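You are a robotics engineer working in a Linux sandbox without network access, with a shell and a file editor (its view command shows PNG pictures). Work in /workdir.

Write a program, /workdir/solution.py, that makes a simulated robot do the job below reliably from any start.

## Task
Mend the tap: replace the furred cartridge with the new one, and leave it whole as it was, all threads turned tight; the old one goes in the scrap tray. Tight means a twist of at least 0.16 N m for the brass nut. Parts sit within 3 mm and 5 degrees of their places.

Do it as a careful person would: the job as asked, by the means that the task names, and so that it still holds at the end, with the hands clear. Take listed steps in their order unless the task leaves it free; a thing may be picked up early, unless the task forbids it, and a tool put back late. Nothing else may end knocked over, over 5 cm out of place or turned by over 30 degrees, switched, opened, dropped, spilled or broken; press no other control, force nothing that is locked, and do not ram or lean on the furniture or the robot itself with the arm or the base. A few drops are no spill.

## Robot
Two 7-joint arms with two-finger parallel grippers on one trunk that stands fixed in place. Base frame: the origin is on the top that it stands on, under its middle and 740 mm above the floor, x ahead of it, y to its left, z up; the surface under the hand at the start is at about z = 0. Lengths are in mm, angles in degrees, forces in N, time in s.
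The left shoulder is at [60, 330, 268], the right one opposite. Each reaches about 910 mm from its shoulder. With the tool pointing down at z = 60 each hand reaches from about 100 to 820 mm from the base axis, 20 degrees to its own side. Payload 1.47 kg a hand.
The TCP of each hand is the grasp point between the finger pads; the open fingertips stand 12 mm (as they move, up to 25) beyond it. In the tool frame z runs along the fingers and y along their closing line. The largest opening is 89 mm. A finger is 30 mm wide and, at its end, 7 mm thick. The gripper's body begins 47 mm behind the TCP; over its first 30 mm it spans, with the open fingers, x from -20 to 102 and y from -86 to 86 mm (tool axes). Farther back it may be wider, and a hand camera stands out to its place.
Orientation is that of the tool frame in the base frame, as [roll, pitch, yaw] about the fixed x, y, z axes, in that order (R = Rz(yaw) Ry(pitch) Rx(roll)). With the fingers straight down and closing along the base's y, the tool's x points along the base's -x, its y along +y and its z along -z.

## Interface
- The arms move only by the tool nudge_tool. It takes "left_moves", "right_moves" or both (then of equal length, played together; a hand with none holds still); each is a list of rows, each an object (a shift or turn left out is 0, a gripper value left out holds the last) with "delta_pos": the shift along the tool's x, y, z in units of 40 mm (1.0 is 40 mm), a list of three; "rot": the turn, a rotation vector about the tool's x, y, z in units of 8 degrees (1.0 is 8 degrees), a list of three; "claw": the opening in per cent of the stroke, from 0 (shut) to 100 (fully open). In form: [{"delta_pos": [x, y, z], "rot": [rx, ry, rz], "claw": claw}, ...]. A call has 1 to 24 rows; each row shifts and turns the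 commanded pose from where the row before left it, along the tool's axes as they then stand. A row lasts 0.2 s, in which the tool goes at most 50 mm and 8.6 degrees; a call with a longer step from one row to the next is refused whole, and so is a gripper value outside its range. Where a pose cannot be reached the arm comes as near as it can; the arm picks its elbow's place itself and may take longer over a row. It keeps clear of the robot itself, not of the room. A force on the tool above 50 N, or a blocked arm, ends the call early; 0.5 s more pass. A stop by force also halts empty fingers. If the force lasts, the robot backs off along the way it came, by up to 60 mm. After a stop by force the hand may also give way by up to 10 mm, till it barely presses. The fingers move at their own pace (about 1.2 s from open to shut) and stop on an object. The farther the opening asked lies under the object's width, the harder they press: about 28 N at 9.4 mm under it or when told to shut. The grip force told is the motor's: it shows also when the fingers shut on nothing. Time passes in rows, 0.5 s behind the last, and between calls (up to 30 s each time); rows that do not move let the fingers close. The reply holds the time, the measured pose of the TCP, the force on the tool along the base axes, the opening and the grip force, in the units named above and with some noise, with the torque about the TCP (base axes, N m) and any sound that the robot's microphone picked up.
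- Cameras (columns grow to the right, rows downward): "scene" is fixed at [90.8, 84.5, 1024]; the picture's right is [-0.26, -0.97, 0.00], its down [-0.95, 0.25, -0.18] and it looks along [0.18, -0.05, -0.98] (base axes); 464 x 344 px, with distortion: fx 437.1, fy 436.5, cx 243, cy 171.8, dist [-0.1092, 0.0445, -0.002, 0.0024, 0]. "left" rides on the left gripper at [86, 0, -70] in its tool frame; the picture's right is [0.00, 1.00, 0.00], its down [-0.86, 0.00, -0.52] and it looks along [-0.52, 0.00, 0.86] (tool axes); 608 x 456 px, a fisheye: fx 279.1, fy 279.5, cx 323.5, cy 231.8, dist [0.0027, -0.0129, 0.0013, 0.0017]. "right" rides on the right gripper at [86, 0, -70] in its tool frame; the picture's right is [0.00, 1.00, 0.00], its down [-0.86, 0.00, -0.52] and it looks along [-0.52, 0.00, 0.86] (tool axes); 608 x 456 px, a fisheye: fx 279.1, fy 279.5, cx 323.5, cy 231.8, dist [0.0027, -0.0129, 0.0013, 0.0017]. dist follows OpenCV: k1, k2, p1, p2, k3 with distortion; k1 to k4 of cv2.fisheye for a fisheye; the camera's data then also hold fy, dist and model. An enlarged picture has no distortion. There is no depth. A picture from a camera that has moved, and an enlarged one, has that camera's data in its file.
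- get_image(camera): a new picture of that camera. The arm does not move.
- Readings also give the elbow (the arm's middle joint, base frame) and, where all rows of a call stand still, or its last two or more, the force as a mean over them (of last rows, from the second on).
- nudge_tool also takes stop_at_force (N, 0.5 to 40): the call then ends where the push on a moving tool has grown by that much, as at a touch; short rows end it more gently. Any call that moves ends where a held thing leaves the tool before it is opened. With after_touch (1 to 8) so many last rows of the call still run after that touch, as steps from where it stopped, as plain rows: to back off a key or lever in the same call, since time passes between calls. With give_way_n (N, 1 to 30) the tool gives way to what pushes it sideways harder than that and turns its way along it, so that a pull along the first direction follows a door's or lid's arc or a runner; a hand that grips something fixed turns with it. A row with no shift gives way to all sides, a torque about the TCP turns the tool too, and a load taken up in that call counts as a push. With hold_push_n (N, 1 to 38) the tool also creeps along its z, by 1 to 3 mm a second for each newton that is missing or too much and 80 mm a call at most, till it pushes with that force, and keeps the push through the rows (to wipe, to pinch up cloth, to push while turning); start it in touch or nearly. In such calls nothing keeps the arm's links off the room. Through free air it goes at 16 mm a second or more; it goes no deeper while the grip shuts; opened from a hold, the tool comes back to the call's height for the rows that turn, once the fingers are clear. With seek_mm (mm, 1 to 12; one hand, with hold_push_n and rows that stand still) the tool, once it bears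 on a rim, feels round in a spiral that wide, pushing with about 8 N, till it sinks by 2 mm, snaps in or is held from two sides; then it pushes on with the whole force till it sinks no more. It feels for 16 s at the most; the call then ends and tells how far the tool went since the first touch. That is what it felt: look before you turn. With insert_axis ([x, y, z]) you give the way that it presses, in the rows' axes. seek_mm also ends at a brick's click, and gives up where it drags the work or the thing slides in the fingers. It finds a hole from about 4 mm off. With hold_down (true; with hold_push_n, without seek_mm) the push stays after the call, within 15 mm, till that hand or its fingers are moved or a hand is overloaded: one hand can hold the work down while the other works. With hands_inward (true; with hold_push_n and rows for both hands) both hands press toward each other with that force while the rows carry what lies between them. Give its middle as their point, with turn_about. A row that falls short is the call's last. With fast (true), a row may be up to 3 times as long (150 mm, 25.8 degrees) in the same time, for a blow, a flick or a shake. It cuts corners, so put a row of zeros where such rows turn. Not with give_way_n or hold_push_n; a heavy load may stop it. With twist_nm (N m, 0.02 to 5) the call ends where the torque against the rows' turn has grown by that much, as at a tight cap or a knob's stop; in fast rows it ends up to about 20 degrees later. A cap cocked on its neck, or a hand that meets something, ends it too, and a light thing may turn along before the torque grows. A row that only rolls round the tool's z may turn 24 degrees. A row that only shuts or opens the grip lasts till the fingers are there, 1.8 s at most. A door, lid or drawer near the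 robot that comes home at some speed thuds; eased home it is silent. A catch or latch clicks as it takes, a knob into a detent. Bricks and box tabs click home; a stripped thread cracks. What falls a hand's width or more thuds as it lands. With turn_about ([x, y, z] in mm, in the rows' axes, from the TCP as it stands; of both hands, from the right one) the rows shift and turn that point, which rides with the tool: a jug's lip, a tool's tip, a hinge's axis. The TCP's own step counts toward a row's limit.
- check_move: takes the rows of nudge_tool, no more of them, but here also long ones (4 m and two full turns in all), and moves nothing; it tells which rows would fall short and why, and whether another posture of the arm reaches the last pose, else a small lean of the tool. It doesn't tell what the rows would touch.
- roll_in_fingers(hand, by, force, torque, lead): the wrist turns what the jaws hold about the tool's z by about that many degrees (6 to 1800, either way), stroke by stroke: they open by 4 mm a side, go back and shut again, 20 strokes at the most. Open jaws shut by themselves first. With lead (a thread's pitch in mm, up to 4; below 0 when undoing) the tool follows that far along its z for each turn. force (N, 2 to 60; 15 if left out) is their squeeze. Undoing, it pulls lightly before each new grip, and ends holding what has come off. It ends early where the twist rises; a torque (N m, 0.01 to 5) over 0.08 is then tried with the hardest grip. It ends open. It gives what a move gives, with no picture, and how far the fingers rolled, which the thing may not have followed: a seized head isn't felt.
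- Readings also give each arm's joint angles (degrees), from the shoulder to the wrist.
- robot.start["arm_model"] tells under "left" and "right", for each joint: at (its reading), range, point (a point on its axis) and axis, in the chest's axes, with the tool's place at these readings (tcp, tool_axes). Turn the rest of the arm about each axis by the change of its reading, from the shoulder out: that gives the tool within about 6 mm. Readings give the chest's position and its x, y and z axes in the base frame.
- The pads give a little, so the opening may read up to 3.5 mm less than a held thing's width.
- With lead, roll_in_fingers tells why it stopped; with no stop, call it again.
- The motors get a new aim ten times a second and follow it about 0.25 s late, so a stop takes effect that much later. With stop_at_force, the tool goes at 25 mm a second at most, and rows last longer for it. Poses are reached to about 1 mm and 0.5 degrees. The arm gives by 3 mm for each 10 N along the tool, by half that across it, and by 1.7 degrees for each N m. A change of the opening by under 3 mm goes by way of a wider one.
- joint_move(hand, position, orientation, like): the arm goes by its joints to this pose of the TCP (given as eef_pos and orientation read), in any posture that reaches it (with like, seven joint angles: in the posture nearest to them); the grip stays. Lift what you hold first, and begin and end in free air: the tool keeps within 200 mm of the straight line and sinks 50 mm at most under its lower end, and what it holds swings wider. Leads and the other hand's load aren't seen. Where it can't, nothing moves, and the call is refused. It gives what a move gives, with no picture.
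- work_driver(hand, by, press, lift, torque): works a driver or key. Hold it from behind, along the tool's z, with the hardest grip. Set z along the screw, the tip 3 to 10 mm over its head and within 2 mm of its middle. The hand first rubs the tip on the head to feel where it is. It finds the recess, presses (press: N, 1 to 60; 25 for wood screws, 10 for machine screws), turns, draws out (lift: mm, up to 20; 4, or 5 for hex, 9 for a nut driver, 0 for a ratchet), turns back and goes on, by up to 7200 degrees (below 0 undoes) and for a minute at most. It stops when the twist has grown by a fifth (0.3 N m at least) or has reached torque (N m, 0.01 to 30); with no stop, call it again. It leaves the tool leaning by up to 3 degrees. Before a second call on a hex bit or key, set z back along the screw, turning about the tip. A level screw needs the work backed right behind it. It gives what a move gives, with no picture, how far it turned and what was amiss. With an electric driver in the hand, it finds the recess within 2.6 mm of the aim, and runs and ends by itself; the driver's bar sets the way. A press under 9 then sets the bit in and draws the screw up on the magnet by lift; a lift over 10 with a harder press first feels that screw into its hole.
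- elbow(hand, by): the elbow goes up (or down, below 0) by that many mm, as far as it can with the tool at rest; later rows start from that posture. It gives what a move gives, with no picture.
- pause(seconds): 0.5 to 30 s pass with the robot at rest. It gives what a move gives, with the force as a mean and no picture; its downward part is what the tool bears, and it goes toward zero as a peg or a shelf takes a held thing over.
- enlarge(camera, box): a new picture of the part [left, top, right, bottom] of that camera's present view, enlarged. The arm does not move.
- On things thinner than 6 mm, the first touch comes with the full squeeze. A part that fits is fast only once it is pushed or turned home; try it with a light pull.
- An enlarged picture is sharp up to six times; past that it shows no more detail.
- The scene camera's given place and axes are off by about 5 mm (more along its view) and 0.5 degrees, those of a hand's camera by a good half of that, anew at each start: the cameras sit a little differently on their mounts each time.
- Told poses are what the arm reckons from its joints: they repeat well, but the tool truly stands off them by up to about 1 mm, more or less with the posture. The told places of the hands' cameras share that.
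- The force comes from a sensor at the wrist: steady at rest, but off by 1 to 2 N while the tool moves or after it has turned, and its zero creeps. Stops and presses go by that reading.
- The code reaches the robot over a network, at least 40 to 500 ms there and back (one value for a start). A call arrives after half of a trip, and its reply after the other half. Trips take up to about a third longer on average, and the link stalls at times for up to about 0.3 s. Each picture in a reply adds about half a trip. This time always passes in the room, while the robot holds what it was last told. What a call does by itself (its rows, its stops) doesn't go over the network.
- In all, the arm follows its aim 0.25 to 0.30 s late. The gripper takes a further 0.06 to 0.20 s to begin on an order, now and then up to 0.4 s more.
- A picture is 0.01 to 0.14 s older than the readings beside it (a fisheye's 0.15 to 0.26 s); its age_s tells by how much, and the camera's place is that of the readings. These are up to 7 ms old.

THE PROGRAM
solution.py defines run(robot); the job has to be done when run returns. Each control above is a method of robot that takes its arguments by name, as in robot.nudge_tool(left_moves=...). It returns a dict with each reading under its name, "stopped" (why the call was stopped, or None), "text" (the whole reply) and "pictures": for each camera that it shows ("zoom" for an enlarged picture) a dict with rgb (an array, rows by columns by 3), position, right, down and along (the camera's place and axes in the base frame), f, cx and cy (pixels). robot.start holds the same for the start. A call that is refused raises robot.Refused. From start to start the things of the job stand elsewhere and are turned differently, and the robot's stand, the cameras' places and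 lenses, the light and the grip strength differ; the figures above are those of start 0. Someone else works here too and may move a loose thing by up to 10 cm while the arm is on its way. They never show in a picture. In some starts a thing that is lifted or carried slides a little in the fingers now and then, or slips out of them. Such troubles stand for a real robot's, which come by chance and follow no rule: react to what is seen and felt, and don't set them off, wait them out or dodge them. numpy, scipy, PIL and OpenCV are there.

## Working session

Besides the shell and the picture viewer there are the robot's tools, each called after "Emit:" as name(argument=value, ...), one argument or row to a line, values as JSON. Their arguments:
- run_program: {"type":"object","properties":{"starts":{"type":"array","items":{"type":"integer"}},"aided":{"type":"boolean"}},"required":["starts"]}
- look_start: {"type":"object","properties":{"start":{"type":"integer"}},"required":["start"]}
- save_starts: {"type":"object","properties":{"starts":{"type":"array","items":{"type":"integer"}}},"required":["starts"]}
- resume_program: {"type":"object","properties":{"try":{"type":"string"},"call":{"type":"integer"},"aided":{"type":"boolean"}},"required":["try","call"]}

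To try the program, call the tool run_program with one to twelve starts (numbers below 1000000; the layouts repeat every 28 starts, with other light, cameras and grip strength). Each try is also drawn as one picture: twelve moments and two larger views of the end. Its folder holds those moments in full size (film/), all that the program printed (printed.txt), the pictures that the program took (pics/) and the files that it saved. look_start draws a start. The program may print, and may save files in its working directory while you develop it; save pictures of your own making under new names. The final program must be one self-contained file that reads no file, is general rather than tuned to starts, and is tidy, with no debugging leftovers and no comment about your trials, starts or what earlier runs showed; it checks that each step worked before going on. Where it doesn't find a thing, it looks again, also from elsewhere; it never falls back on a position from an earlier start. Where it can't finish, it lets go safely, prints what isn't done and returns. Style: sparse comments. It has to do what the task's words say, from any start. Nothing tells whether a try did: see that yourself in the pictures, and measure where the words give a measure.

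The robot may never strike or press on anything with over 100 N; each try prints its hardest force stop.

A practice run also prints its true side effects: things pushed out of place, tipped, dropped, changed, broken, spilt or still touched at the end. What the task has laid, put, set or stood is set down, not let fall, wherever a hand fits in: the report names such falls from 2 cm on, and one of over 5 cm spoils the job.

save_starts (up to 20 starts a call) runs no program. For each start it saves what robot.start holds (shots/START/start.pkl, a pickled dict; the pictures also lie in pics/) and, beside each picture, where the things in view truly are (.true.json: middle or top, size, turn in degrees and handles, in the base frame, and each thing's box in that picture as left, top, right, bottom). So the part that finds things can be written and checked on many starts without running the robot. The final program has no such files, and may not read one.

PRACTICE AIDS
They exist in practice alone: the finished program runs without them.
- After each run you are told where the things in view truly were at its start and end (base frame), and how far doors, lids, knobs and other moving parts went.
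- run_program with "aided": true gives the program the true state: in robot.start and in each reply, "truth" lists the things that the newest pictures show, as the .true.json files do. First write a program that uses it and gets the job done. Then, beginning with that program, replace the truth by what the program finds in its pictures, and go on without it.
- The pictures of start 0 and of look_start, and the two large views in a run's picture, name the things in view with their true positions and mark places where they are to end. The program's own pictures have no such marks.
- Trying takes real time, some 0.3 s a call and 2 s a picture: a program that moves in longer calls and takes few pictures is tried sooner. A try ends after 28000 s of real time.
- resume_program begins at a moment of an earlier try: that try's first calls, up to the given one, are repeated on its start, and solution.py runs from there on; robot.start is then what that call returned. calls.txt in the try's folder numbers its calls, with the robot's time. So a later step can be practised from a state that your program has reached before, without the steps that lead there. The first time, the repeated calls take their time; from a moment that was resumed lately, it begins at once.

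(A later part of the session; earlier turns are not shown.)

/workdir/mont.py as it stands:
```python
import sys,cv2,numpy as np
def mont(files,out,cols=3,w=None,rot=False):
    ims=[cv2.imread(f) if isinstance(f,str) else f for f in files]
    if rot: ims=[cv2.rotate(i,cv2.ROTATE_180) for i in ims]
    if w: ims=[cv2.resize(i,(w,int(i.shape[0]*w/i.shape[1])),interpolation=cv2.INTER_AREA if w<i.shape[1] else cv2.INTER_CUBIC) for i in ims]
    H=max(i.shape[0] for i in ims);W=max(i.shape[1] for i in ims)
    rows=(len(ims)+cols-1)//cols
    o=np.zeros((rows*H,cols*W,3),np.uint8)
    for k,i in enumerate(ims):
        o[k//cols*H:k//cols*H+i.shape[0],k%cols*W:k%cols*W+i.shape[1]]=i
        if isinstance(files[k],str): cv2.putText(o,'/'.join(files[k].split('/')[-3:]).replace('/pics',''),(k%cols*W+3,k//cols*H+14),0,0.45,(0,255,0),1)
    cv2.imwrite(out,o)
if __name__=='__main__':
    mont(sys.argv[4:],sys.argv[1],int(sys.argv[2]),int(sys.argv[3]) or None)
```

View /workdir/runs/017_start2/film.png

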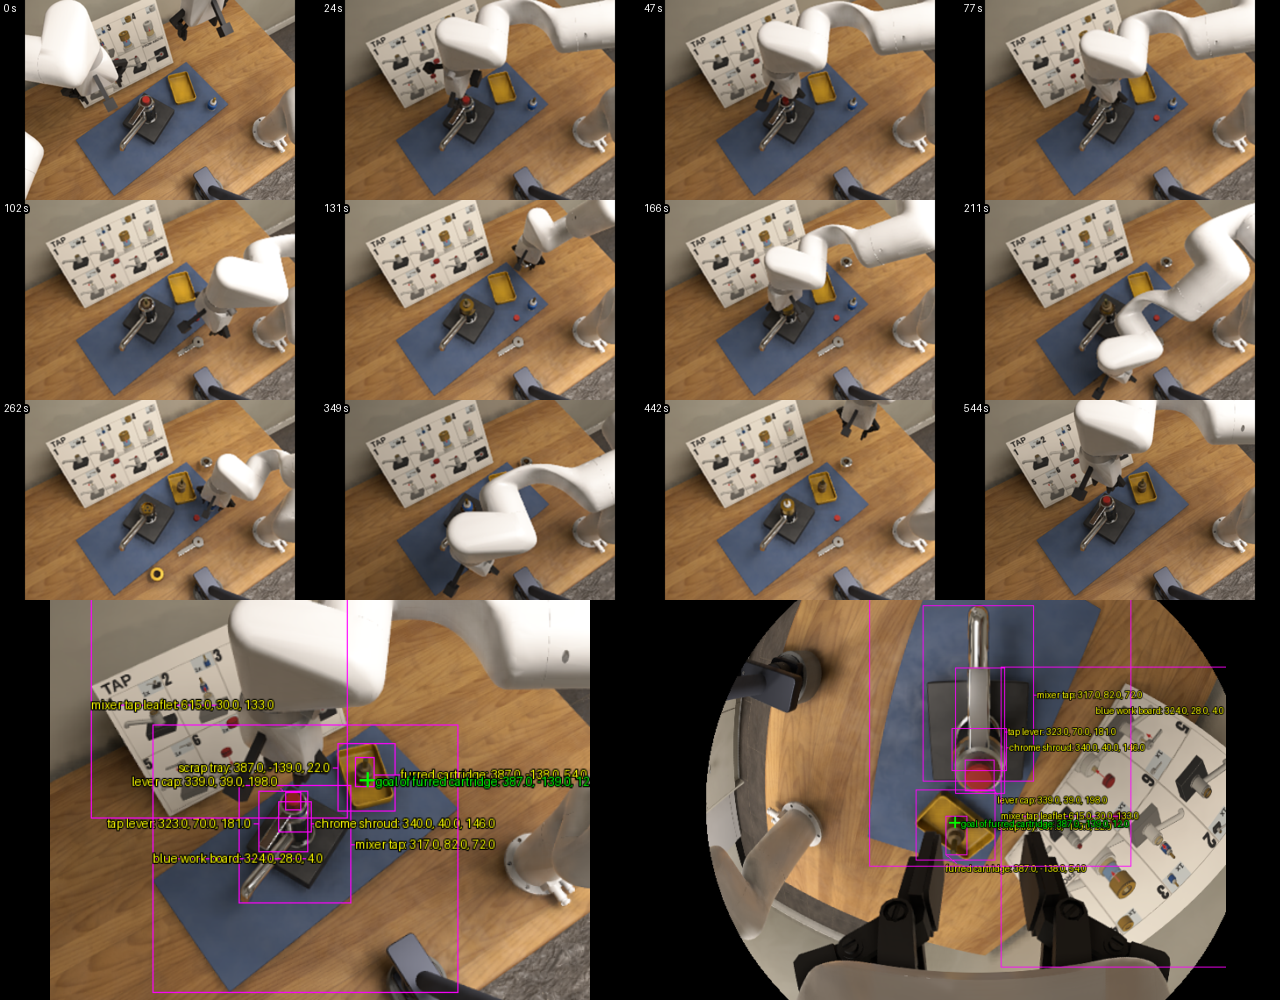

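```bash
cd /workdir; cut -c1-250 runs/017_start0/printed.txt | awk '/## take furred/,0' | grep -v '!! moved' | awk '/^      fit/ && $NF<0.35 && !/lean 0.0/ {next} {print}' | sed 's/stopped in row \([0-9]*\) (right hand): FORCE.*/FSTOP \1/' | head -200
```

```text
## take furred cartridge cpu 9
127  232.4 r [153.5 -59.6 244.9] e [-0.3  0.9 -0.1] yaw -0.0 lean 0.5 F [ 0.   0.1 -0.2] M [-0.02  0.    0.  ] w 64.0 J7 47 
128  236.4 r [314.6 132.3 248.8] e [-0.09  0.01 -0.2 ] yaw 84.4 lean 0.3 F [-0.6  0.3 -1.9] M [-0.05 -0.08  0.01] w 58.9 J7 -17 
      fit n=129 pos [314.21 131.95 117.44] lean 2.1 yaw 84.8 match 0.57
   SEEN furred cartridge [312.67 131.8  159.41] true [314.0, 131.0, 160.0] yaw -95.0 tilt 2 @236
130  238.0 r [314.6 131.2 249.1] e [ 0.39 -0.75  0.2 ] yaw 84.9 lean 0.3 F [-0.6  0.4 -1.8] M [-0.06 -0.09  0.01] w 58.9 J7 -18 
131  239.4 r [314.6 131.7 235.3] e [ 0.39 -0.25 -0.09] yaw 84.9 lean 0.3 F [-0.4  0.6 -1.8] M [-0.1  -0.05  0.01] w 58.9 J7 -17 
132  243.3 r [314.5 132.  164.5] e [ 0.29  0.05 -0.84] yaw 84.9 lean 0.3 F [ 0.2  0.6 -0.1] M [-0.09  0.03  0.  ] w 58.9 J7 -15 
133  244.9 r [314.5 132.  164.7] e [ 0.22  0.04 -0.43] yaw 84.9 lean 0.4 F [ 0.1 -0.1  0. ] M [0.   0.01 0.  ] w 34.7 J7 -15 
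134  246.8 r [314.6 131.8 186.1] e [ 0.32 -0.16 -0.16] yaw 84.9 lean 0.4 F [ 0.3 -0.1 -0.8] M [0.02 0.05 0.  ] w 34.7 J7 -16 
135  248.8 r [314.7 132.  271.9] e [ 0.42  0.04 -0.35] yaw 84.9 lean 0.3 F [-0.2  0.4 -0.7] M [-0.07 -0.03  0.  ] w 34.7 J7 -18 
## scrap furred cartridge cpu 10
137  252.2 r [ 265.5 -156.6  271.7] e [-0.33 -0.32 -0.55] yaw 79.1 lean 0.2 F [ 0.1 -0.1 -0.1] M [0.01 0.03 0.  ] w 34.7 J7 -49 
   TRAY [ 265.1  -154.93    0.  ] 169.7 1.4465079258669902
139  255.1 r [ 266.2 -154.7  110.5] e [ 0.8   0.21 -0.76] yaw 78.6 lean 0.5 F [ 0.3  0.  -0.2] M [0.   0.04 0.  ] w 34.7 J7 -48 
      fit n=140 pos [ 265.42 -155.47   62.11] lean 0.5 yaw 78.5 match 0.58
   HELD furred cartridge True [-0.76 -0.28 48.4 ] [0.52 0.13 0.06] true [267.0, -156.0, 105.0] yaw -102.0 tilt 0 @255
141  258.1 r [ 265.6 -154.3   66.5] e [ 0.48 -0.26  0.1 ] yaw 78.6 lean 0.4 F [ 0.1  0.1 -0.3] M [-0.04  0.03  0.  ] w 34.7 J7 -47 
142  260.1 r [ 265.3 -154.3   60. ] e [ 0.18 -0.26 21.6 ] yaw 78.6 lean 0.5 F [-0.1 -0.1 -0.1] M [0.01 0.   0.01] w 34.7 J7 -47 FSTOP 6
143  261.4 r [ 265.4 -154.2   59.9] e [ 0.1  0.1 -0.1] yaw 78.6 lean 0.4 F [-0.2 -0.5  0. ] M [ 0.08 -0.03  0.01] w 50.9 J7 -47 
144  263.6 r [ 264.9 -154.5  144.6] e [-0.4 -0.2 -0.4] yaw 78.6 lean 0.4 F [-0.5  0.2  0. ] M [-0.03 -0.07  0.  ] w 50.9 J7 -48 
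      fit n=145 pos [ 264.77 -154.84   11.44] lean 0.3 yaw 78.5 match 0.61
   SEEN furred cartridge [ 264.75 -154.86   53.44] true [266.0, -155.0, 54.0] yaw -102.0 tilt 0 @264
146  266.1 r [ 264.8 -154.5  244.6] e [-0.1  0.  -0.4] yaw 78.6 lean 0.4 F [ 0.1 -0.1  0. ] M [0.01 0.01 0.  ] w 50.9 J7 -47 
   TRAY [ 265.92 -154.38    0.  ] 168.7 0.9829246324031258
## take new cartridge cpu 11
149  269.1 r [375.1 -67.7 246. ] e [0.02 0.1  1.  ] yaw 120.0 lean 0.3 F [-0.5  0.5 -1.1] M [-0.07 -0.08  0.  ] w 50.9 J7 -82 
150  271.4 r [375.2 -67.7 141.4] e [0.12 0.1  0.82] yaw 120.1 lean 0.1 F [-1.   0.2 -1.3] M [-0.02 -0.15  0.01] w 58.9 J7 -81 
      fit n=151 pos [375.79 -70.13   7.99] lean 0.3 yaw -0.0 match 0.72
   SEEN new cartridge [375.63 -70.04  49.99] true [377.0, -71.0, 50.0] yaw 25.0 tilt 0 @271
152  273.0 r [375.5 -70.  141.5] e [-0.29  0.13  0.71] yaw 120.1 lean 0.1 F [-0.5  0.5 -1.6] M [-0.08 -0.07  0.01] w 58.9 J7 -81 
153  274.6 r [375.7 -70.1 126.8] e [-0.09  0.03  0.81] yaw 120.1 lean 0.1 F [-0.4  0.  -1.5] M [ 0.01 -0.07  0.01] w 58.9 J7 -81 
154  278.5 r [375.7 -70.2  55.6] e [-0.09 -0.07 -0.29] yaw 120.0 lean 0.1 F [ 0.1  0.  -0.2] M [ 0.    0.01 -0.01] w 58.9 J7 -78 
155  280.1 r [375.8 -70.1  55.9] e [0.03 0.05 0.08] yaw 120.1 lean 0.1 F [ 0.  -0.1  0.1] M [0.01 0.   0.  ] w 34.7 J7 -78 
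156  283.2 r [375.1 -69.2 272.9] e [-0.67  0.95 -0.01] yaw 120.1 lean 0.1 F [-0.3 -0.2 -1.2] M [ 0.03 -0.04  0.  ] w 34.7 J7 -83 
## mount new cartridge cpu 11
157  286.0 r [312.7 107.6 272.2] e [ 0.24  0.19 -0.71] yaw 85.2 lean 0.1 F [ 0.3 -0.8  0.4] M [ 0.13  0.04 -0.01] w 34.4 J7 -23 
      fit n=158 pos [311.93 106.95 223.37] lean 0.4 yaw 85.0 match 0.59
   HELD new cartridge True [-0.35 -0.05 48.74] [-0.06  0.41  0.12] true [313.0, 107.0, 266.0] yaw -13.0 tilt 0 @286
      fit n=159 pos [314.4  132.21  -0.59] lean 0.0 yaw 84.8 match 0.70
   TAP [314.4  132.21  -0.59] 85.0
160  289.2 r [314.7 133.  272.3] e [ 0.14  0.11 -0.43] yaw 85.2 lean 0.6 F [ 0.  -0.4  0.4] M [ 0.06  0.01 -0.01] w 34.4 J7 -20 
161  293.8 r [314.6 132.4 187.8] e [ 0.04 -0.49  0.66] yaw 85.2 lean 0.6 F [ 0.1  0.1 -0.4] M [-0.01  0.01 -0.01] w 34.4 J7 -18 
162  297.6 r [314.7 132.2 165. ] e [ 0.14 -0.69  3.86] yaw 85.2 lean 0.3 F [0.2 0.6 0.7] M [ 0.04 -0.06  0.  ] w 34.4 J7 -18 FSTOP 14
   LOWER new cartridge True [ 0.14 -0.69 -0.14]
163  298.9 r [314.7 132.2 165. ] e [0. 0. 0.] yaw 85.2 lean 0.3 F [ 0.   0.3 -0.3] M [-0.04  0.    0.  ] w 50.4 J7 -18 
164  301.5 r [314.  132.2 252. ] e [-0.7  0.   0. ] yaw 85.2 lean 0.5 F [0.2 0.4 0. ] M [-0.07  0.03 -0.01] w 50.4 J7 -19 
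      fit n=165 pos [313.6  131.94 116.86] lean 0.2 yaw 85.0 match 0.65
   SEEN new cartridge [313.62 132.05 158.86] true [315.0, 131.0, 159.0] yaw -13.0 tilt 0 @302
## take nut cpu 12
167  305.4 r [155.2 -60.2 244.9] e [-0.09  0.27 -0.1 ] yaw 15.0 lean 0.2 F [ 0.6 -0.5  1.4] M [0.07 0.08 0.  ] w 50.4 J7 37 
168  307.8 r [155.5 -59.9 133. ] e [0.21 0.57 0.  ] yaw 15.0 lean 0.1 F [ 0.3 -0.3  1.4] M [0.04 0.04 0.  ] w 71.5 J7 36 
      fit n=169 pos [154.68 -60.47  -0.48] lean 0.0 yaw -0.4 match 0.88
   SEEN nut [154.7  -60.47  16.02] true [156.0, -61.0, 17.0] yaw -179.0 tilt 0 @308
170  309.2 r [155.5 -59.9 133. ] e [0.82 0.57 0.  ] yaw 15.0 lean 0.1 F [0.4 0.1 1.4] M [-0.02  0.06  0.  ] w 71.5 J7 36 
171  311.2 r [154.4 -60.1  66.2] e [-0.28  0.37 -0.32] yaw 15.0 lean 0.0 F [ 0.8 -0.3  1.6] M [0.04 0.13 0.  ] w 71.5 J7 38 
172  313.5 r [154.  -59.9  36.1] e [-0.68  0.57  0.27] yaw 15.0 lean 0.1 F [ 0.  -0.2 -0.2] M [ 0.03 -0.01  0.  ] w 71.5 J7 41 
173  315.6 r [154.  -60.2  35.9] e [-0.51  0.13  0.  ] yaw 15.0 lean 0.1 F [-0.3 -0.1  0.4] M [ 0.02 -0.02 -0.01] w 46.7 J7 40 
174  318.8 r [154.3 -60.4 261. ] e [-0.21 -0.07 -0.38] yaw 15.0 lean 0.1 F [-0.2  0.1 -1.5] M [-0.02 -0.03 -0.01] w 46.7 J7 37 
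## mount nut cpu 12
175  322.3 r [311.5 106.1 261.1] e [-0.24 -0.66 -0.28] yaw 84.9 lean 0.4 F [-0.8  0.2 -2.7] M [-0.02 -0.13  0.  ] w 46.7 J7 -23 
      fit n=176 pos [310.99 107.12 224.94] lean 0.4 yaw 84.9 match 0.73
   HELD nut True [ 1.27  0.03 36.2 ] [-0.16 -0.11 -0.  ] true [313.0, 107.0, 242.0] yaw -108.0 tilt 0 @322
      fit n=177 pos [313.65 131.98   0.08] lean 0.0 yaw 85.0 match 0.54
   TAP [313.65 131.98   0.08] 85.0
178  325.3 r [313.4 130.3 261. ] e [-0.21 -0.34 -0.31] yaw 85.0 lean 0.4 F [-0.3  0.3 -2.9] M [-0.04 -0.04  0.01] w 46.7 J7 -20 
179  329.4 r [313.7 130.3 181.4] e [ 0.09 -0.34  0.13] yaw 84.9 lean 0.4 F [-0.4 -0.2 -1.3] M [ 0.04 -0.06  0.  ] w 46.7 J7 -19 
180  331.9 r [315.  130.4 168. ] e [ 1.39 -0.24  8.33] yaw 84.9 lean 0.3 F [ 2.5  1.1 -1.9] M [-0.02 -0.08 -0.01] w 46.7 J7 -18 FSTOP 8
   LOWER nut True [ 1.39 -0.24  4.33]
## tighten  cpu 13
181  333.2 r [313.1 130.3 167.7] e [-1.9 -0.1 -0.3] yaw 84.9 lean 0.3 F [0.2 0.2 0. ] M [-0.03  0.03 -0.01] w 62.4 J7 -18 
182  334.4 r [312.5 131.9 167.6] e [-1.15 -0.08 -0.52] yaw 84.9 lean 0.3 F [-0.1  0.  -0.1] M [-0.01 -0.02  0.  ] w 62.4 J7 -18 
183  336.4 r [312.2 131.9 167.4] e [-0.3  0.  -0.2] yaw -163.3 lean 0.1 F [-0.7  1.1 -5.5] M [-0.16 -0.1   0.  ] w 62.4 J7 -126 
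184  338.5 r [312.9 131.4 167.7] e [ 0.4 -0.5  0.1] yaw -163.5 lean 0.1 F [ 1.3  0.4 -5.4] M [-0.15 -0.14  0.02] w 46.7 J7 -125 
185  339.6 r [312.8 131.4 167.7] e [ 0.3 -0.5  1.3] yaw -163.5 lean 0.1 F [ 0.9 -0.6 -3.5] M [-0.16 -0.13  0.02] w 46.7 J7 -125 
186  347.6 r [315.7 129.9 166.9] e [ 3.2 -2.   1.5] yaw -43.7 lean 0.2 F [ 6.5 -4.4  7. ] M [ 0.18 -0.05  0.03] w 46.7 J7 107 
187  349.4 r [315.6 129.8 166.9] e [ 3.1 -2.1  1.5] yaw -43.7 lean 0.2 F [ 1.4 -1.5  6.8] M [ 0.23  0.19 -0.01] w 62.4 J7 107 
188  350.5 r [313.5 131.6 168.8] e [-0.15 -0.38  1.68] yaw -43.3 lean 0.2 F [ 1.5 -1.2  6.4] M [0.18 0.22 0.  ] w 62.4 J7 107 
189  353.5 r [312.9 132.1 168.5] e [-0.68  0.31  0.54] yaw -166.1 lean 0.0 F [ 0.   0.2 -0.1] M [-0.03 -0.02  0.  ] w 62.4 J7 -122 
190  355.6 r [313.4 131.1 168.5] e [-0.18 -0.69  0.54] yaw -166.5 lean 0.1 F [-1.  -3.7  1.6] M [ 0.08 -0.01  0.  ] w 47.7 J7 -122 
191  363.9 r [314.4 130.7 167.3] e [ 0.82 -1.09  0.34] yaw -46.6 lean 0.2 F [ 2.9 -4.2  6.6] M [0.28 0.18 0.01] w 47.7 J7 110 
192  365.2 r [313.6 132.  168.4] e [0.02 0.21 1.44] yaw -46.6 lean 0.2 F [ 1.5 -1.2  6.5] M [ 0.18  0.22 -0.02] w 62.1 J7 110 
193  366.2 r [313.5 131.9 168.4] e [-0.15 -0.08  2.28] yaw -46.6 lean 0.2 F [ 1.7 -1.4  6.4] M [ 0.21  0.25 -0.02] w 62.1 J7 110 
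194  369.2 r [313.3 131.8 167.8] e [-0.3  -0.15  0.92] yaw -165.7 lean 0.1 F [ 0.5 -0.8 -0.5] M [ 0.13  0.08 -0.02] w 62.1 J7 -123 
195  371.2 r [313.5 131.2 167.8] e [-0.1  -0.75  0.92] yaw -165.8 lean 0.2 F [-1.2 -3.3  1.2] M [ 0.05 -0.02  0.  ] w 47.2 J7 -123 
196  379.2 r [314.1 131.  166.8] e [ 0.5  -0.95  0.92] yaw -46.1 lean 0.2 F [ 3.1 -3.2  6.3] M [0.23 0.2  0.02] w 47.2 J7 109 
197  380.5 r [313.6 132.3 167.6] e [-0.    0.35  1.72] yaw -45.6 lean 0.3 F [ 1.9 -1.3  6.3] M [0.19 0.27 0.  ] w 62.1 J7 109 
198  381.6 r [313.5 132.3 166.7] e [-0.15  0.32  1.58] yaw -45.6 lean 0.3 F [ 1.9 -1.1  6.2] M [ 0.16  0.26 -0.01] w 62.1 J7 109 
199  384.6 r [313.7 132.  167.5] e [ 0.09 -0.06  1.99] yaw -166.7 lean 0.2 F [ 0.1 -0.1  0.1] M [0.01 0.   0.01] w 62.1 J7 -122 
200  386.7 r [313.9 131.4 167.6] e [ 0.29 -0.66  2.09] yaw -166.9 lean 0.0 F [ 0.6 -3.5  1.2] M [0.04 0.04 0.03] w 47.2 J7 -121 
201  392.2 r [314.  131.4 166.5] e [ 0.39 -0.66  1.99] yaw -46.8 lean 0.1 F [ 3.7 -3.6  6.6] M [0.27 0.15 0.03] w 46.7 J7 110 
202  393.6 r [313.3 132.7 167.5] e [-0.31  0.64  2.99] yaw -46.8 lean 0.1 F [ 1.7 -1.6  6.7] M [ 0.25  0.25 -0.01] w 61.6 J7 110 
203  394.5 r [313.3 132.6 166.2] e [-0.35  0.62  2.08] yaw -46.8 lean 0.1 F [ 1.7 -1.5  6.5] M [0.23 0.25 0.  ] w 61.6 J7 110 
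204  397.5 r [313.1 132.4 166.7] e [-0.46  0.27  2.06] yaw -165.7 lean 0.2 F [0.1 0.4 0.1] M [-0.06  0.    0.  ] w 61.6 J7 -123 
205  399.6 r [314.  131.7 167. ] e [ 0.44 -0.43  2.36] yaw -166.0 lean 0.0 F [-1.4 -3.6  1.4] M [ 0.08 -0.05 -0.01] w 47.7 J7 -123 
206  403.8 r [314.1 131.8 166.5] e [ 0.54 -0.33  2.86] yaw 94.0 lean 0.0 F [ 2.2 -1.6  5.3] M [ 0.17  0.21 -0.12] w 47.7 J7 -26 stopped in row 12 (right hand): the torque grew by the amount asked; the commanded pose is now the measured one
207  405.0 r [314.1 131.8 166.5] e [0. 0. 0.] yaw 91.4 lean 0.0 F [ 2.2 -1.6  5.6] M [0.19 0.2  0.15] w 47.7 J7 -24 
208  406.1 r [314.1 131.8 166.5] e [0. 0. 0.] yaw 88.6 lean 0.0 F [ 2.  -1.5  5.6] M [0.2  0.23 0.17] w 47.7 J7 -21 
209  407.3 r [314.1 131.8 166.5] e [0. 0. 0.] yaw 85.6 lean 0.0 F [ 1.3 -1.2  5.7] M [0.18 0.18 0.21] w 47.7 J7 -18 
210  408.4 r [314.1 131.8 166.5] e [0. 0. 0.] yaw 82.7 lean 0.0 F [ 1.4 -1.5  5.6] M [0.22 0.19 0.25] w 47.7 J7 -15 
211  409.6 r [314.1 131.8 166.5] e [0. 0. 0.] yaw 79.9 lean 0.0 F [ 1.6 -1.4  5.8] M [0.17 0.19 0.27] w 47.7 J7 -13 
212  411.4 r [313.9 131.6 166.3] e [-0.2 -0.2 -0.2] yaw 79.1 lean 0.1 F [ 1.2 -1.3  5.7] M [0.2  0.17 0.  ] w 64.0 J7 -12 
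213  413.9 r [313.8 131.4 251.6] e [-0.3 -0.4 -0.4] yaw 79.1 lean 0.1 F [ 1.3 -1.5  5.9] M [0.22 0.19 0.  ] w 64.0 J7 -14 
      fit n=214 pos [313.24 131.84 127.34] lean 0.1 yaw 85.0 match 0.70
   SEEN nut [313.22 131.82 143.84] true [315.0, 131.0, 144.0] yaw -103.0 tilt 0 @414
## take shroud cpu 13
216  417.0 r [311.7 -23.7 244.8] e [ 0.2 -0.1 -0.2] yaw 84.8 lean 0.2 F [ 1.  -1.1  5.2] M [0.17 0.14 0.  ] w 64.0 J7 -38 
217  419.4 r [311.4 -23.1 133.3] e [-0.1  0.5  0.3] yaw 85.2 lean 0.2 F [ 1.2 -1.2  5.2] M [0.18 0.16 0.  ] w 78.1 J7 -37 
      fit n=218 pos [309.91 -24.15   7.43] lean 0.0 yaw 150.0 match 0.67
   SEEN shroud [309.87 -24.16  30.43] true [311.0, -25.0, 31.0] yaw -30.0 tilt 0 @419
219  421.1 r [309.7 -24.3 133.2] e [-0.21 -0.15  0.1 ] yaw 85.2 lean 0.1 F [ 1.1 -1.4  5.7] M [0.2  0.15 0.  ] w 78.1 J7 -37 
220  422.8 r [309.5 -23.9  87.5] e [-0.41  0.25  0.06] yaw 85.2 lean 0.1 F [ 1.  -1.2  5.8] M [0.17 0.14 0.  ] w 78.1 J7 -34 
221  425.4 r [309.9 -24.5  49.9] e [-0.01 -0.35  0.07] yaw 85.2 lean 0.0 F [ 0.   0.2 -0.1] M [-0.03  0.    0.  ] w 78.1 J7 -31 
222  427.6 r [309.8 -24.6  49.9] e [-0.11 -0.36  0.05] yaw 85.2 lean 0.1 F [-0.4 -0.1  0.1] M [ 0.   -0.05  0.  ] w 54.1 J7 -31 
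223  430.8 r [310.  -24.3 266.9] e [ 0.09 -0.06 -0.57] yaw 85.2 lean 0.1 F [-0.3 -0.1 -0.6] M [ 0.01 -0.06  0.  ] w 54.1 J7 -39 
## mount shroud cpu 14
224  433.1 r [311.9 107.3 266.7] e [ 0.53  0.67 -0.77] yaw 85.2 lean 0.1 F [-0.3 -0.2 -0.6] M [ 0.03 -0.05  0.01] w 54.1 J7 -23 
      fit n=225 pos [310.84 107.09 224.21] lean 0.5 yaw 85.0 match 0.67
   HELD shroud True [ 0.41  0.02 42.55] [-0.15  0.1   0.17] true [313.0, 107.0, 248.0] yaw -30.0 tilt 0 @433
      fit n=226 pos [312.92 131.69  -0.09] lean 0.0 yaw 85.0 match 0.55
   TAP [312.92 131.69  -0.09] 85.0
227  436.3 r [313.3 131.6 267. ] e [ 0.31  0.24 -0.28] yaw 85.2 lean 0.1 F [-0.2 -0.5 -0.5] M [ 0.08 -0.03 -0.01] w 54.1 J7 -20 
228  439.9 r [313.4 131.4 206.4] e [ 0.41  0.04 -0.06] yaw 85.2 lean 0.1 F [0.2 0.1 0.1] M [-0.02  0.03  0.  ] w 54.1 J7 -19 
229  445.2 r [313.6 131.6 165. ] e [0.61 0.24 3.54] yaw 85.2 lean 0.1 F [-0.3 -0.3  0.8] M [ 0.01 -0.04  0.  ] w 54.1 J7 -18 FSTOP 23
   LOWER shroud True [ 0.61  0.24 -0.46]
230  446.6 r [313.5 131.6 164.9] e [-0.1  0.  -0.1] yaw 85.2 lean 0.1 F [-0.2 -0.1  0. ] M [ 0.01 -0.02  0.  ] w 70.1 J7 -18 
231  449.1 r [313.9 131.3 251.8] e [ 0.3 -0.3 -0.2] yaw 85.2 lean 0.1 F [-0.3  0.2  0. ] M [-0.02 -0.04 -0.01] w 70.1 J7 -20 
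      fit n=232 pos [313.   131.92 122.32] lean 0.0 yaw 85.0 match 0.64
   SEEN shroud [313.   131.92 145.32] true [314.0, 131.0, 146.0] yaw -30.0 tilt 0 @449
## take lever cpu 15
234  452.1 r [155.2  48.6 245.6] e [-0.6   0.59  0.6 ] yaw 60.0 lean 0.1 F [0.2 0.1 0.8] M [-0.01  0.04 -0.01] w 70.1 J7 6 
235  454.4 r [155.1  47.8 133.3] e [-0.7  -0.21  0.3 ] yaw 59.9 lean 0.4 F [ 0.1 -0.2  0.6] M [0.04 0.02 0.  ] w 68.0 J7 10 
      fit n=236 pos [154.95  48.01  -0.38] lean 1.1 yaw 60.4 match 0.46
   SEEN lever [155.    48.13   9.62] true [174.0, 77.0, 10.0] yaw -121.0 tilt 0 @454
237  456.0 r [154.1  48.5 133.2] e [-0.85  0.49  0.1 ] yaw 60.4 lean 0.3 F [ 0.4 -0.3  0.5] M [0.05 0.06 0.  ] w 68.0 J7 9 
238  457.9 r [154.8  48.   54. ] e [-0.15 -0.01  0.38] yaw 60.4 lean 0.0 F [ 0.1 -0.6  0.9] M [ 0.08  0.01 -0.01] w 68.0 J7 20 
239  460.1 r [155.   47.8  25.1] e [ 0.05 -0.21 -0.32] yaw 60.4 lean 0.0 F [ 0.   0.  -0.3] M [0.   0.01 0.  ] w 68.0 J7 26 
240  462.4 r [155.1  47.7  25.6] e [ 0.13 -0.26  0.26] yaw 60.4 lean 0.0 F [-0.2  0.2  0.1] M [-0.02 -0.03  0.01] w 44.0 J7 26 
241  465.6 r [154.6  48.  251.6] e [-0.37  0.04  0.62] yaw 60.4 lean 0.0 F [-0.4  0.1 -1.2] M [-0.02 -0.04  0.  ] w 44.0 J7 5 
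## mount lever cpu 15
242  467.9 r [276.1 109.3 250.8] e [-0.05 -0.01 -0.18] yaw 84.6 lean 0.7 F [-0.2  0.3 -2.1] M [-0.05 -0.01  0.01] w 44.0 J7 -19 
      fit n=243 pos [275.47 110.   224.83] lean 1.0 yaw 85.1 match 0.51
      fit n=243 pos [275.49 110.02 224.82] lean 1.0 yaw 83.8 match 0.55
   HELD lever True [ 0.68 -0.   26.1 ] [-0.04 -0.06  0.75] true [281.0, 143.0, 236.0] yaw -97.0 tilt 1 @468
      fit n=244 pos [312.76 132.33  -0.2 ] lean 0.0 yaw 85.0 match 0.36
245  471.6 r [276.  108.9 341.2] e [-0.14 -0.41  0.27] yaw 84.6 lean 0.6 F [-0.3  0.5 -1.9] M [-0.08 -0.04  0.  ] w 44.0 J7 -20 
      fit n=246 pos [312.73 132.48  -0.09] lean 0.0 yaw 85.0 match 0.34
247  474.8 r [275.8 110.3 250.6] e [-0.15  0.21 -0.33] yaw 84.6 lean 0.6 F [-0.2  0.2 -2. ] M [-0.04 -0.02  0.  ] w 44.0 J7 -19 
      fit n=248 pos [312.54 132.2   -0.27] lean 0.0 yaw 85.0 match 0.36
249  477.5 r [315.4 109.9 341. ] e [-0.51 -0.25  0.15] yaw 84.6 lean 0.7 F [-0.2  0.1 -1.8] M [-0.02 -0.03  0.  ] w 44.0 J7 -22 
      fit n=250 pos [276.05  58.69  -0.09] lean 0.0 yaw 80.8 match 0.12
251  480.8 r [237.6  39.2 250.4] e [-0.12  0.14 -0.45] yaw 80.9 lean 0.7 F [ 0.   0.1 -2. ] M [-0.02  0.01  0.01] w 44.0 J7 -23 
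      fit n=252 pos [272.13  63.07  -0.09] lean 0.0 yaw 80.8 match 0.02
253  483.7 r [317.5  39.4 340.7] e [-0.19  0.3  -0.04] yaw 80.9 lean 0.7 F [-0.1  0.2 -1.8] M [-0.03 -0.01  0.  ] w 44.0 J7 -28 
      fit n=254 pos [309.75 132.15  -0.09] lean 0.0 yaw 70.7 match 0.17
255  487.1 r [268.6 119.4 251.3] e [ 0.05 -0.18  0.56] yaw 70.9 lean 0.7 F [-0.1  0.2 -1.2] M [-0.05  0.    0.  ] w 44.0 J7 -4 
Stopped: the tap is no longer seen. Not done: fit the lever, fit the cap
## let_go  cpu 18
256  488.1 r [268.6 119.5 251.4] e [ 0.04 -0.04  0.3 ] yaw 70.9 lean 0.7 F [-0.4  0.4 -1.2] M [-0.07 -0.05  0.  ] w 44.0 J7 -4 
## park lever cpu 18
258  491.6 r [412.7 -73.7 251. ] e [-0.41 -0.4  -0.1 ] yaw 60.8 lean 0.2 F [-0.2  0.  -0.9] M [-0.01 -0.02  0.  ] w 44.0 J7 -26 
   BARE True (array([348., -36.,   8.]), 34)
260  494.1 r [347.6 -36.6 251.3] e [-0.07  0.03  0.2 ] yaw 60.8 lean 0.3 F [ 0.1 -0.2 -1. ] M [0.02 0.04 0.01] w 44.0 J7 -19 
261  496.7 r [347.9 -36.3  93.8] e [ 0.23  0.33 -0.29] yaw 60.8 lean 0.2 F [-0.1 -0.1 -1.1] M [0.02 0.   0.  ] w 44.0 J7 -14 
      fit n=262 pos [347.3  -36.15  67.56] lean 2.3 yaw 59.8 match 0.58
      fit n=262 pos [347.24 -36.23  67.48] lean 2.4 yaw 59.8 match 0.57
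   HELD lever True [ 0.38 -0.01 26.21] [ 0.13 -2.53  0.91] true [367.0, -8.0, 77.0] yaw -123.0 tilt 2 @497
263  499.5 r [347.6 -38.1  48.4] e [ 0.4  -0.79  0.23] yaw 60.7 lean 2.6 F [-0.1  0.  -1. ] M [-0.01  0.    0.  ] w 44.0 J7 -11 
264  502.4 r [348.  -37.7  33.8] e [ 0.8  -0.39 13.63] yaw 60.7 lean 2.6 F [0.3 0.3 0.3] M [-0.02  0.05  0.  ] w 44.0 J7 -10 FSTOP 11
265  503.8 r [347.9 -37.7  33.8] e [-0.1  0.   0. ] yaw 60.7 lean 2.6 F [ 0.  -0.1  0.2] M [0. 0. 0.] w 60.0 J7 -10 
266  505.2 r [348.  -37.7  33.8] e [0. 0. 0.] yaw 60.7 lean 2.6 F [0.  0.2 0.1] M [-0.03 -0.01  0.  ] w 76.0 J7 -10 
267  508.5 r [347.8 -37.5 244.7] e [-0.2  0.2 -0.3] yaw 60.7 lean 2.6 F [-0.2  0.2 -0.4] M [-0.04 -0.03 -0.01] w 76.0 J7 -20 
268  510.3 r [348.1 -37.3 315. ] e [0.3 0.2 0.3] yaw 60.7 lean 2.6 F [-0.2 -0.2 -0.1] M [ 0.03 -0.03 -0.02] w 76.0 J7 -20 



END 268 510.3
```

```bash
cd /workdir; cut -c1-250 runs/017_start1/printed.txt | grep -v '!! moved' | awk '/^      fit/ && $NF<0.35 && !/lean 0.0/ {next} {print}' | sed 's/stopped in row \([0-9]*\) (right hand): FORCE.*/FSTOP \1/' | grep -v '^ *[0-9]* *[0-9.]* r ' | head -60
```

```text
## survey  cpu 1
  1    2.8 l [259.6 560.3 400.1] e [-0.4  0.3  0.1] yaw -180.0 lean 0.1 F [ 0.2 -0.1 -0.1] M [0.01 0.03 0.  ] w 88.9 J7 -163 
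      fit n=8 pos [265.86 131.17   2.59] lean 0.0 yaw 0.0 match 0.60
      fit n=8 pos [266.01 131.14   3.39] lean 0.0 yaw 75.5 match 0.55
## calibrate  cpu 1
      fit n=10 pos [265.17 131.29   3.64] lean 0.0 yaw 75.5 match 0.61
      fit n=12 pos [264.82 131.63   3.31] lean 0.0 yaw 75.5 match 0.65
      fit n=14 pos [265.34 130.85   3.1 ] lean 0.0 yaw 75.5 match 0.57
      fit n=16 pos [264.38 131.12   2.39] lean 0.0 yaw 75.5 match 0.54
      fit n=18 pos [265.37 130.87   2.84] lean 0.0 yaw 75.5 match 0.58
      fit n=20 pos [265.21 131.09   2.76] lean 0.0 yaw 75.5 match 0.64
   CAL [-0.49 -1.15  2.52  0.07  0.02  0.03] [264.97 131.06   0.  ] 75.46749719907938 true [264.0, 132.0, 198.0] yaw -104.0 tilt 0 @36
## search new cartridge cpu 3
      fit n=23 pos [135.73 -57.28  12.03] lean 89.3 yaw -177.8 match 0.54
## take cap cpu 4
      fit n=25 pos [265.04 130.89 190.96] lean 0.3 yaw 75.5 match 0.82
   SEEN cap [265.04 130.92 197.96] true [264.0, 132.0, 198.0] yaw -104.0 tilt 0 @45
## park cap cpu 5
   BARE True (array([204., -24.,   8.]), 24)
      fit n=37 pos [203.54 -24.59  68.31] lean 0.0 yaw 75.4 match 0.73
   HELD cap True [-0.57 -0.57 28.36] [ 0.13 -0.35 -0.05] true [203.0, -23.0, 76.0] yaw -96.0 tilt 0 @62
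## take lever cpu 5
      fit n=44 pos [265.39 130.52 171.34] lean 2.3 yaw 75.5 match 0.58
   SEEN lever [265.41 130.92 181.34] true [273.0, 165.0, 180.0] yaw -104.0 tilt 2 @74
## park lever cpu 6
   BARE False (array([348.,   0.,   8.]), 34)
   BARE False (array([ 276., -228.,    0.]), 34)
   BARE False (array([204., -24.,   8.]), 34)
   BARE False (array([ 480., -204.,    0.]), 34)
Stopped: there is no room for the lever. Not done: take off the lever, take off the shroud, take off the nut, put the furred cartridge in the tray, fit the new cartridge, fit the nut, fit the shroud, fit the lever, fit the cap
## let_go  cpu 7
## park lever cpu 7
   BARE False (array([ 372., -348.,    0.]), 34)
   BARE False (array([ 264., -456.,    0.]), 34)
   BARE False (array([ 204., -120.,    8.]), 34)
   BARE True (array([ 492., -420.,    0.]), 34)
      fit n=79 pos [ 492.21 -420.35   59.3 ] lean 3.4 yaw -29.3 match 0.55
      fit n=79 pos [ 492.21 -420.35   59.3 ] lean 3.4 yaw -30.5 match 0.53
   HELD lever True [-0.61 -0.54 25.7 ] [-0.16 -5.94 -0.78] true [523.0, -435.0, 68.0] yaw 153.0 tilt 4 @123



END 85 136.2
```

```bash
cd /workdir; R=runs/017_start0; ls $R/fit_*|wc -l; python3 mont.py v/a.png 4 400 $R/fit_159.jpg $R/fit_177.jpg $R/fit_226.jpg $R/fit_243.jpg $R/fit_244.jpg $R/fit_246.jpg $R/fit_250.jpg $R/fit_236.jpg runs/017_start2/fit_281.jpg runs/017_start6/fit_261.jpg runs/017_start6/fit_268.jpg runs/017_start1/fit_023.jpg; ls runs/017_start1/pics | grep png | tail -22 | tr '\n' ' '; grep -n "get_image" runs/017_start1/calls.txt
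```

```text
40
010_zoom.png 012_zoom.png 015_zoom.png 018_zoom.png 021_zoom.png 024_zoom.png 026_zoom.png 029_right.png 030_zoom.png 033_zoom.png 044_right.png 047_zoom.png 056_zoom.png 067_right.png 071_right.png 075_right.png 078_right.png 083_right.png 087_right.png 092_right.png 096_right.png 099_zoom.png 3:3 5.2 s get_image
5:5 8.3 s get_image
7:7 11.9 s get_image
22:22 40.4 s get_image
34:34 58.0 s get_image
53:53 87.2 s get_image
56:56 90.6 s get_image
59:59 94.0 s get_image
62:62 98.2 s get_image
66:66 102.5 s get_image
69:69 105.8 s get_image
73:73 113.8 s get_image
76:76 118.5 s get_image
```

View /workdir/v/a.png

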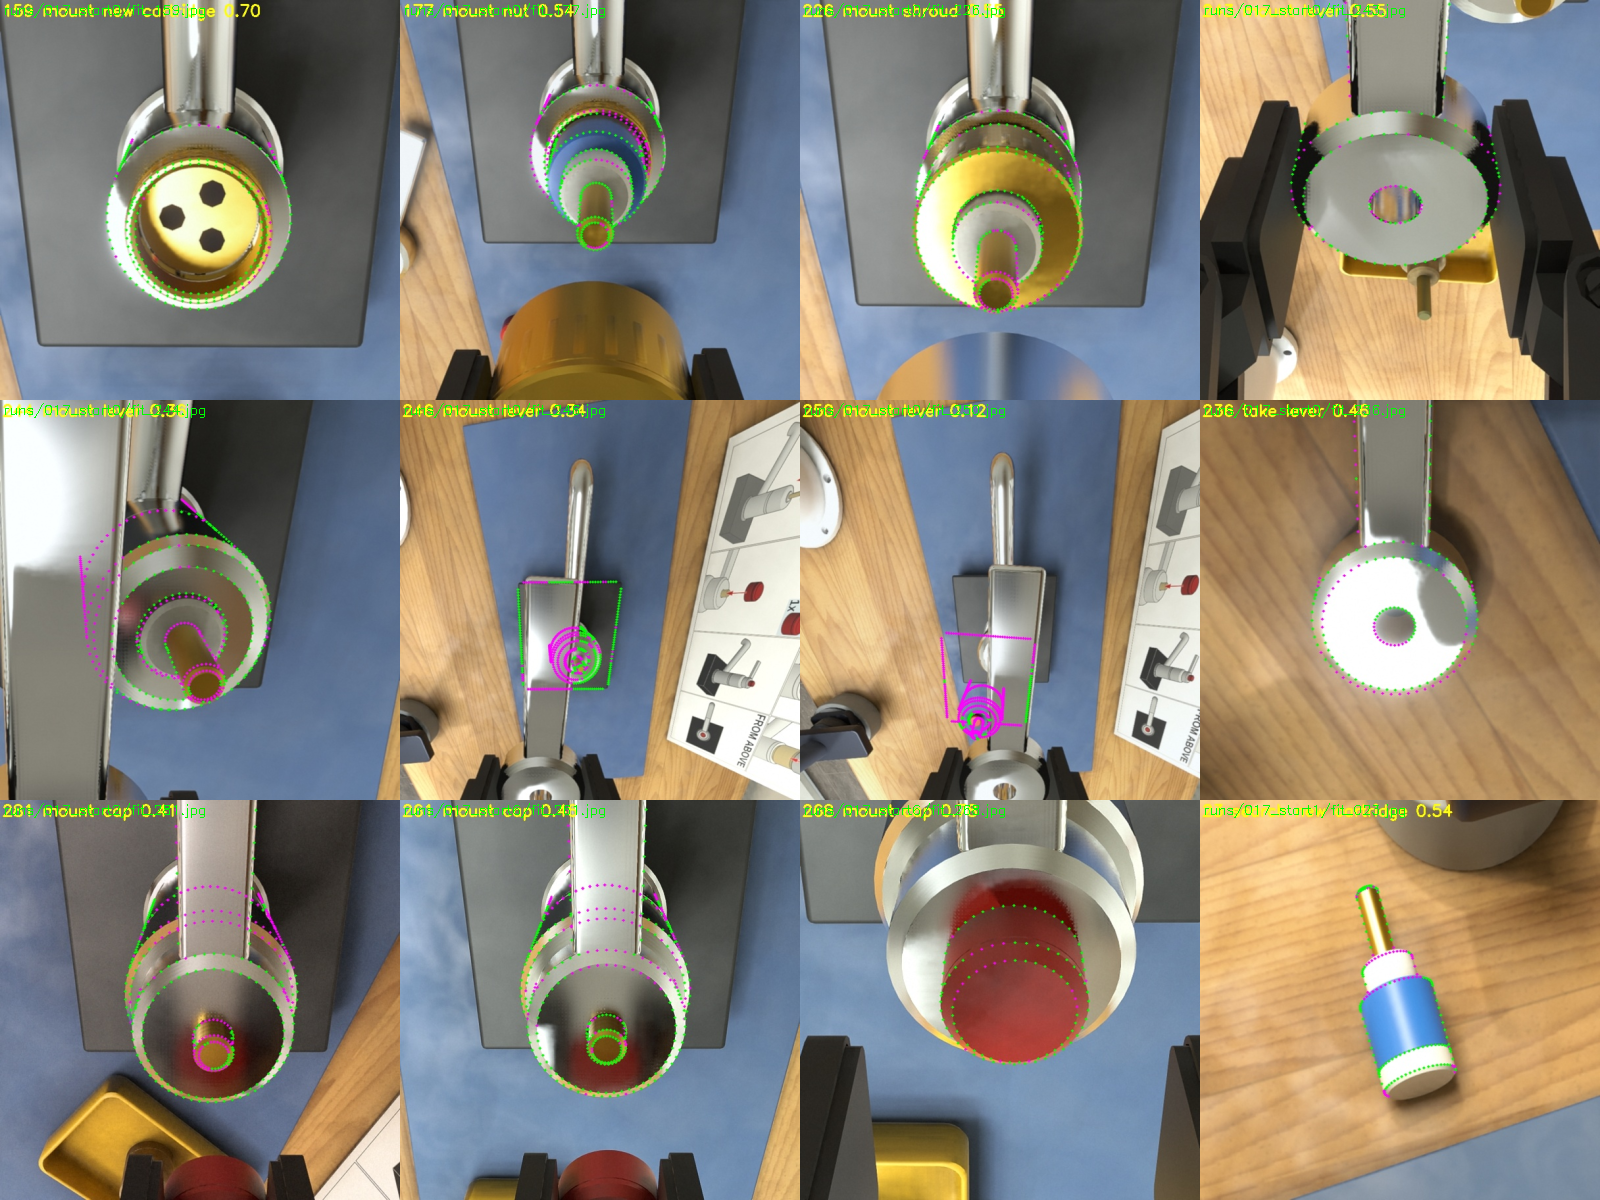

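```bash
cd /workdir; R=runs/017_start1/pics; python3 mont.py v/a.png 3 560 $R/067_right.png $R/071_right.png $R/075_right.png $R/078_right.png $R/083_right.png $R/096_right.png; ls $R | head -30; grep -n "^ *\(5[0-9]\|6[0-9]\) " runs/017_start1/printed.txt | cut -c1-150
```

```text
000_left.json
000_left.png
000_right.json
000_right.png
000_scene.json
000_scene.png
004_right.json
004_right.png
006_right.json
006_right.png
009_right.json
009_right.png
010_zoom.json
010_zoom.png
012_zoom.json
012_zoom.png
015_zoom.json
015_zoom.png
018_zoom.json
018_zoom.png
021_zoom.json
021_zoom.png
024_zoom.json
024_zoom.png
026_zoom.json
026_zoom.png
029_right.json
029_right.png
030_zoom.json
030_zoom.png
59: 50   84.0 r [265.5 130.3 249.9] e [ 0.03 -0.29 -0.66] yaw 75.4 lean 0.1 F [-0.1  0.2 -1.2] M [-0.04 -0.01 -0.01] w 44.1 J7 -7 
61: 52   87.1 r [423.2  -0.7 250.8] e [-0.03  0.09  0.24] yaw 90.0 lean 2.3 F [-0.1 -0.1 -1. ] M [-0.01 -0.02 -0.01] w 44.1 J7 -49 
63: 55   90.4 r [ 341.8 -190.7  250.3] e [ 0.26  0.37 -0.26] yaw 120.0 lean 2.4 F [-0.3  0.1 -1. ] M [-0.03 -0.04 -0.02] w 44.1 J7 -93 
65: 58   93.8 r [269.1  13.5 250.7] e [-0.44  0.57  0.14] yaw 120.0 lean 2.4 F [-0.2 -0.3 -1. ] M [ 0.03 -0.02 -0.02] w 44.1 J7 -67 
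67: 61   98.1 r [ 552.6 -223.4  250.3] e [-0.02  0.24 -0.26] yaw 75.2 lean 2.3 F [ 0.   0.  -1.2] M [-0.02 -0.01  0.  ] w 44.1 J7 -65 
71: 63   99.2 r [ 552.6 -223.3  250.5] e [-0.02  0.28 -0.06] yaw 75.2 lean 2.3 F [ 0.1  0.3 -1.2] M [-0.05  0.01  0.  ] w 44.1 J7 -65 
73: 65  102.3 r [ 436.8 -386.7  250.3] e [ 0.05 -0.41 -0.26] yaw 60.0 lean 2.4 F [ 0.1  0.2 -1.1] M [-0.04  0.01  0.  ] w 44.1 J7 -66 
75: 68  105.7 r [ 339.3 -456.8  250. ] e [ 0.07 -0.01 -0.56] yaw 90.2 lean 2.4 F [-0.2  0.1 -1.2] M [-0.02 -0.02 -0.01] w 44.1 J7 -102 
```

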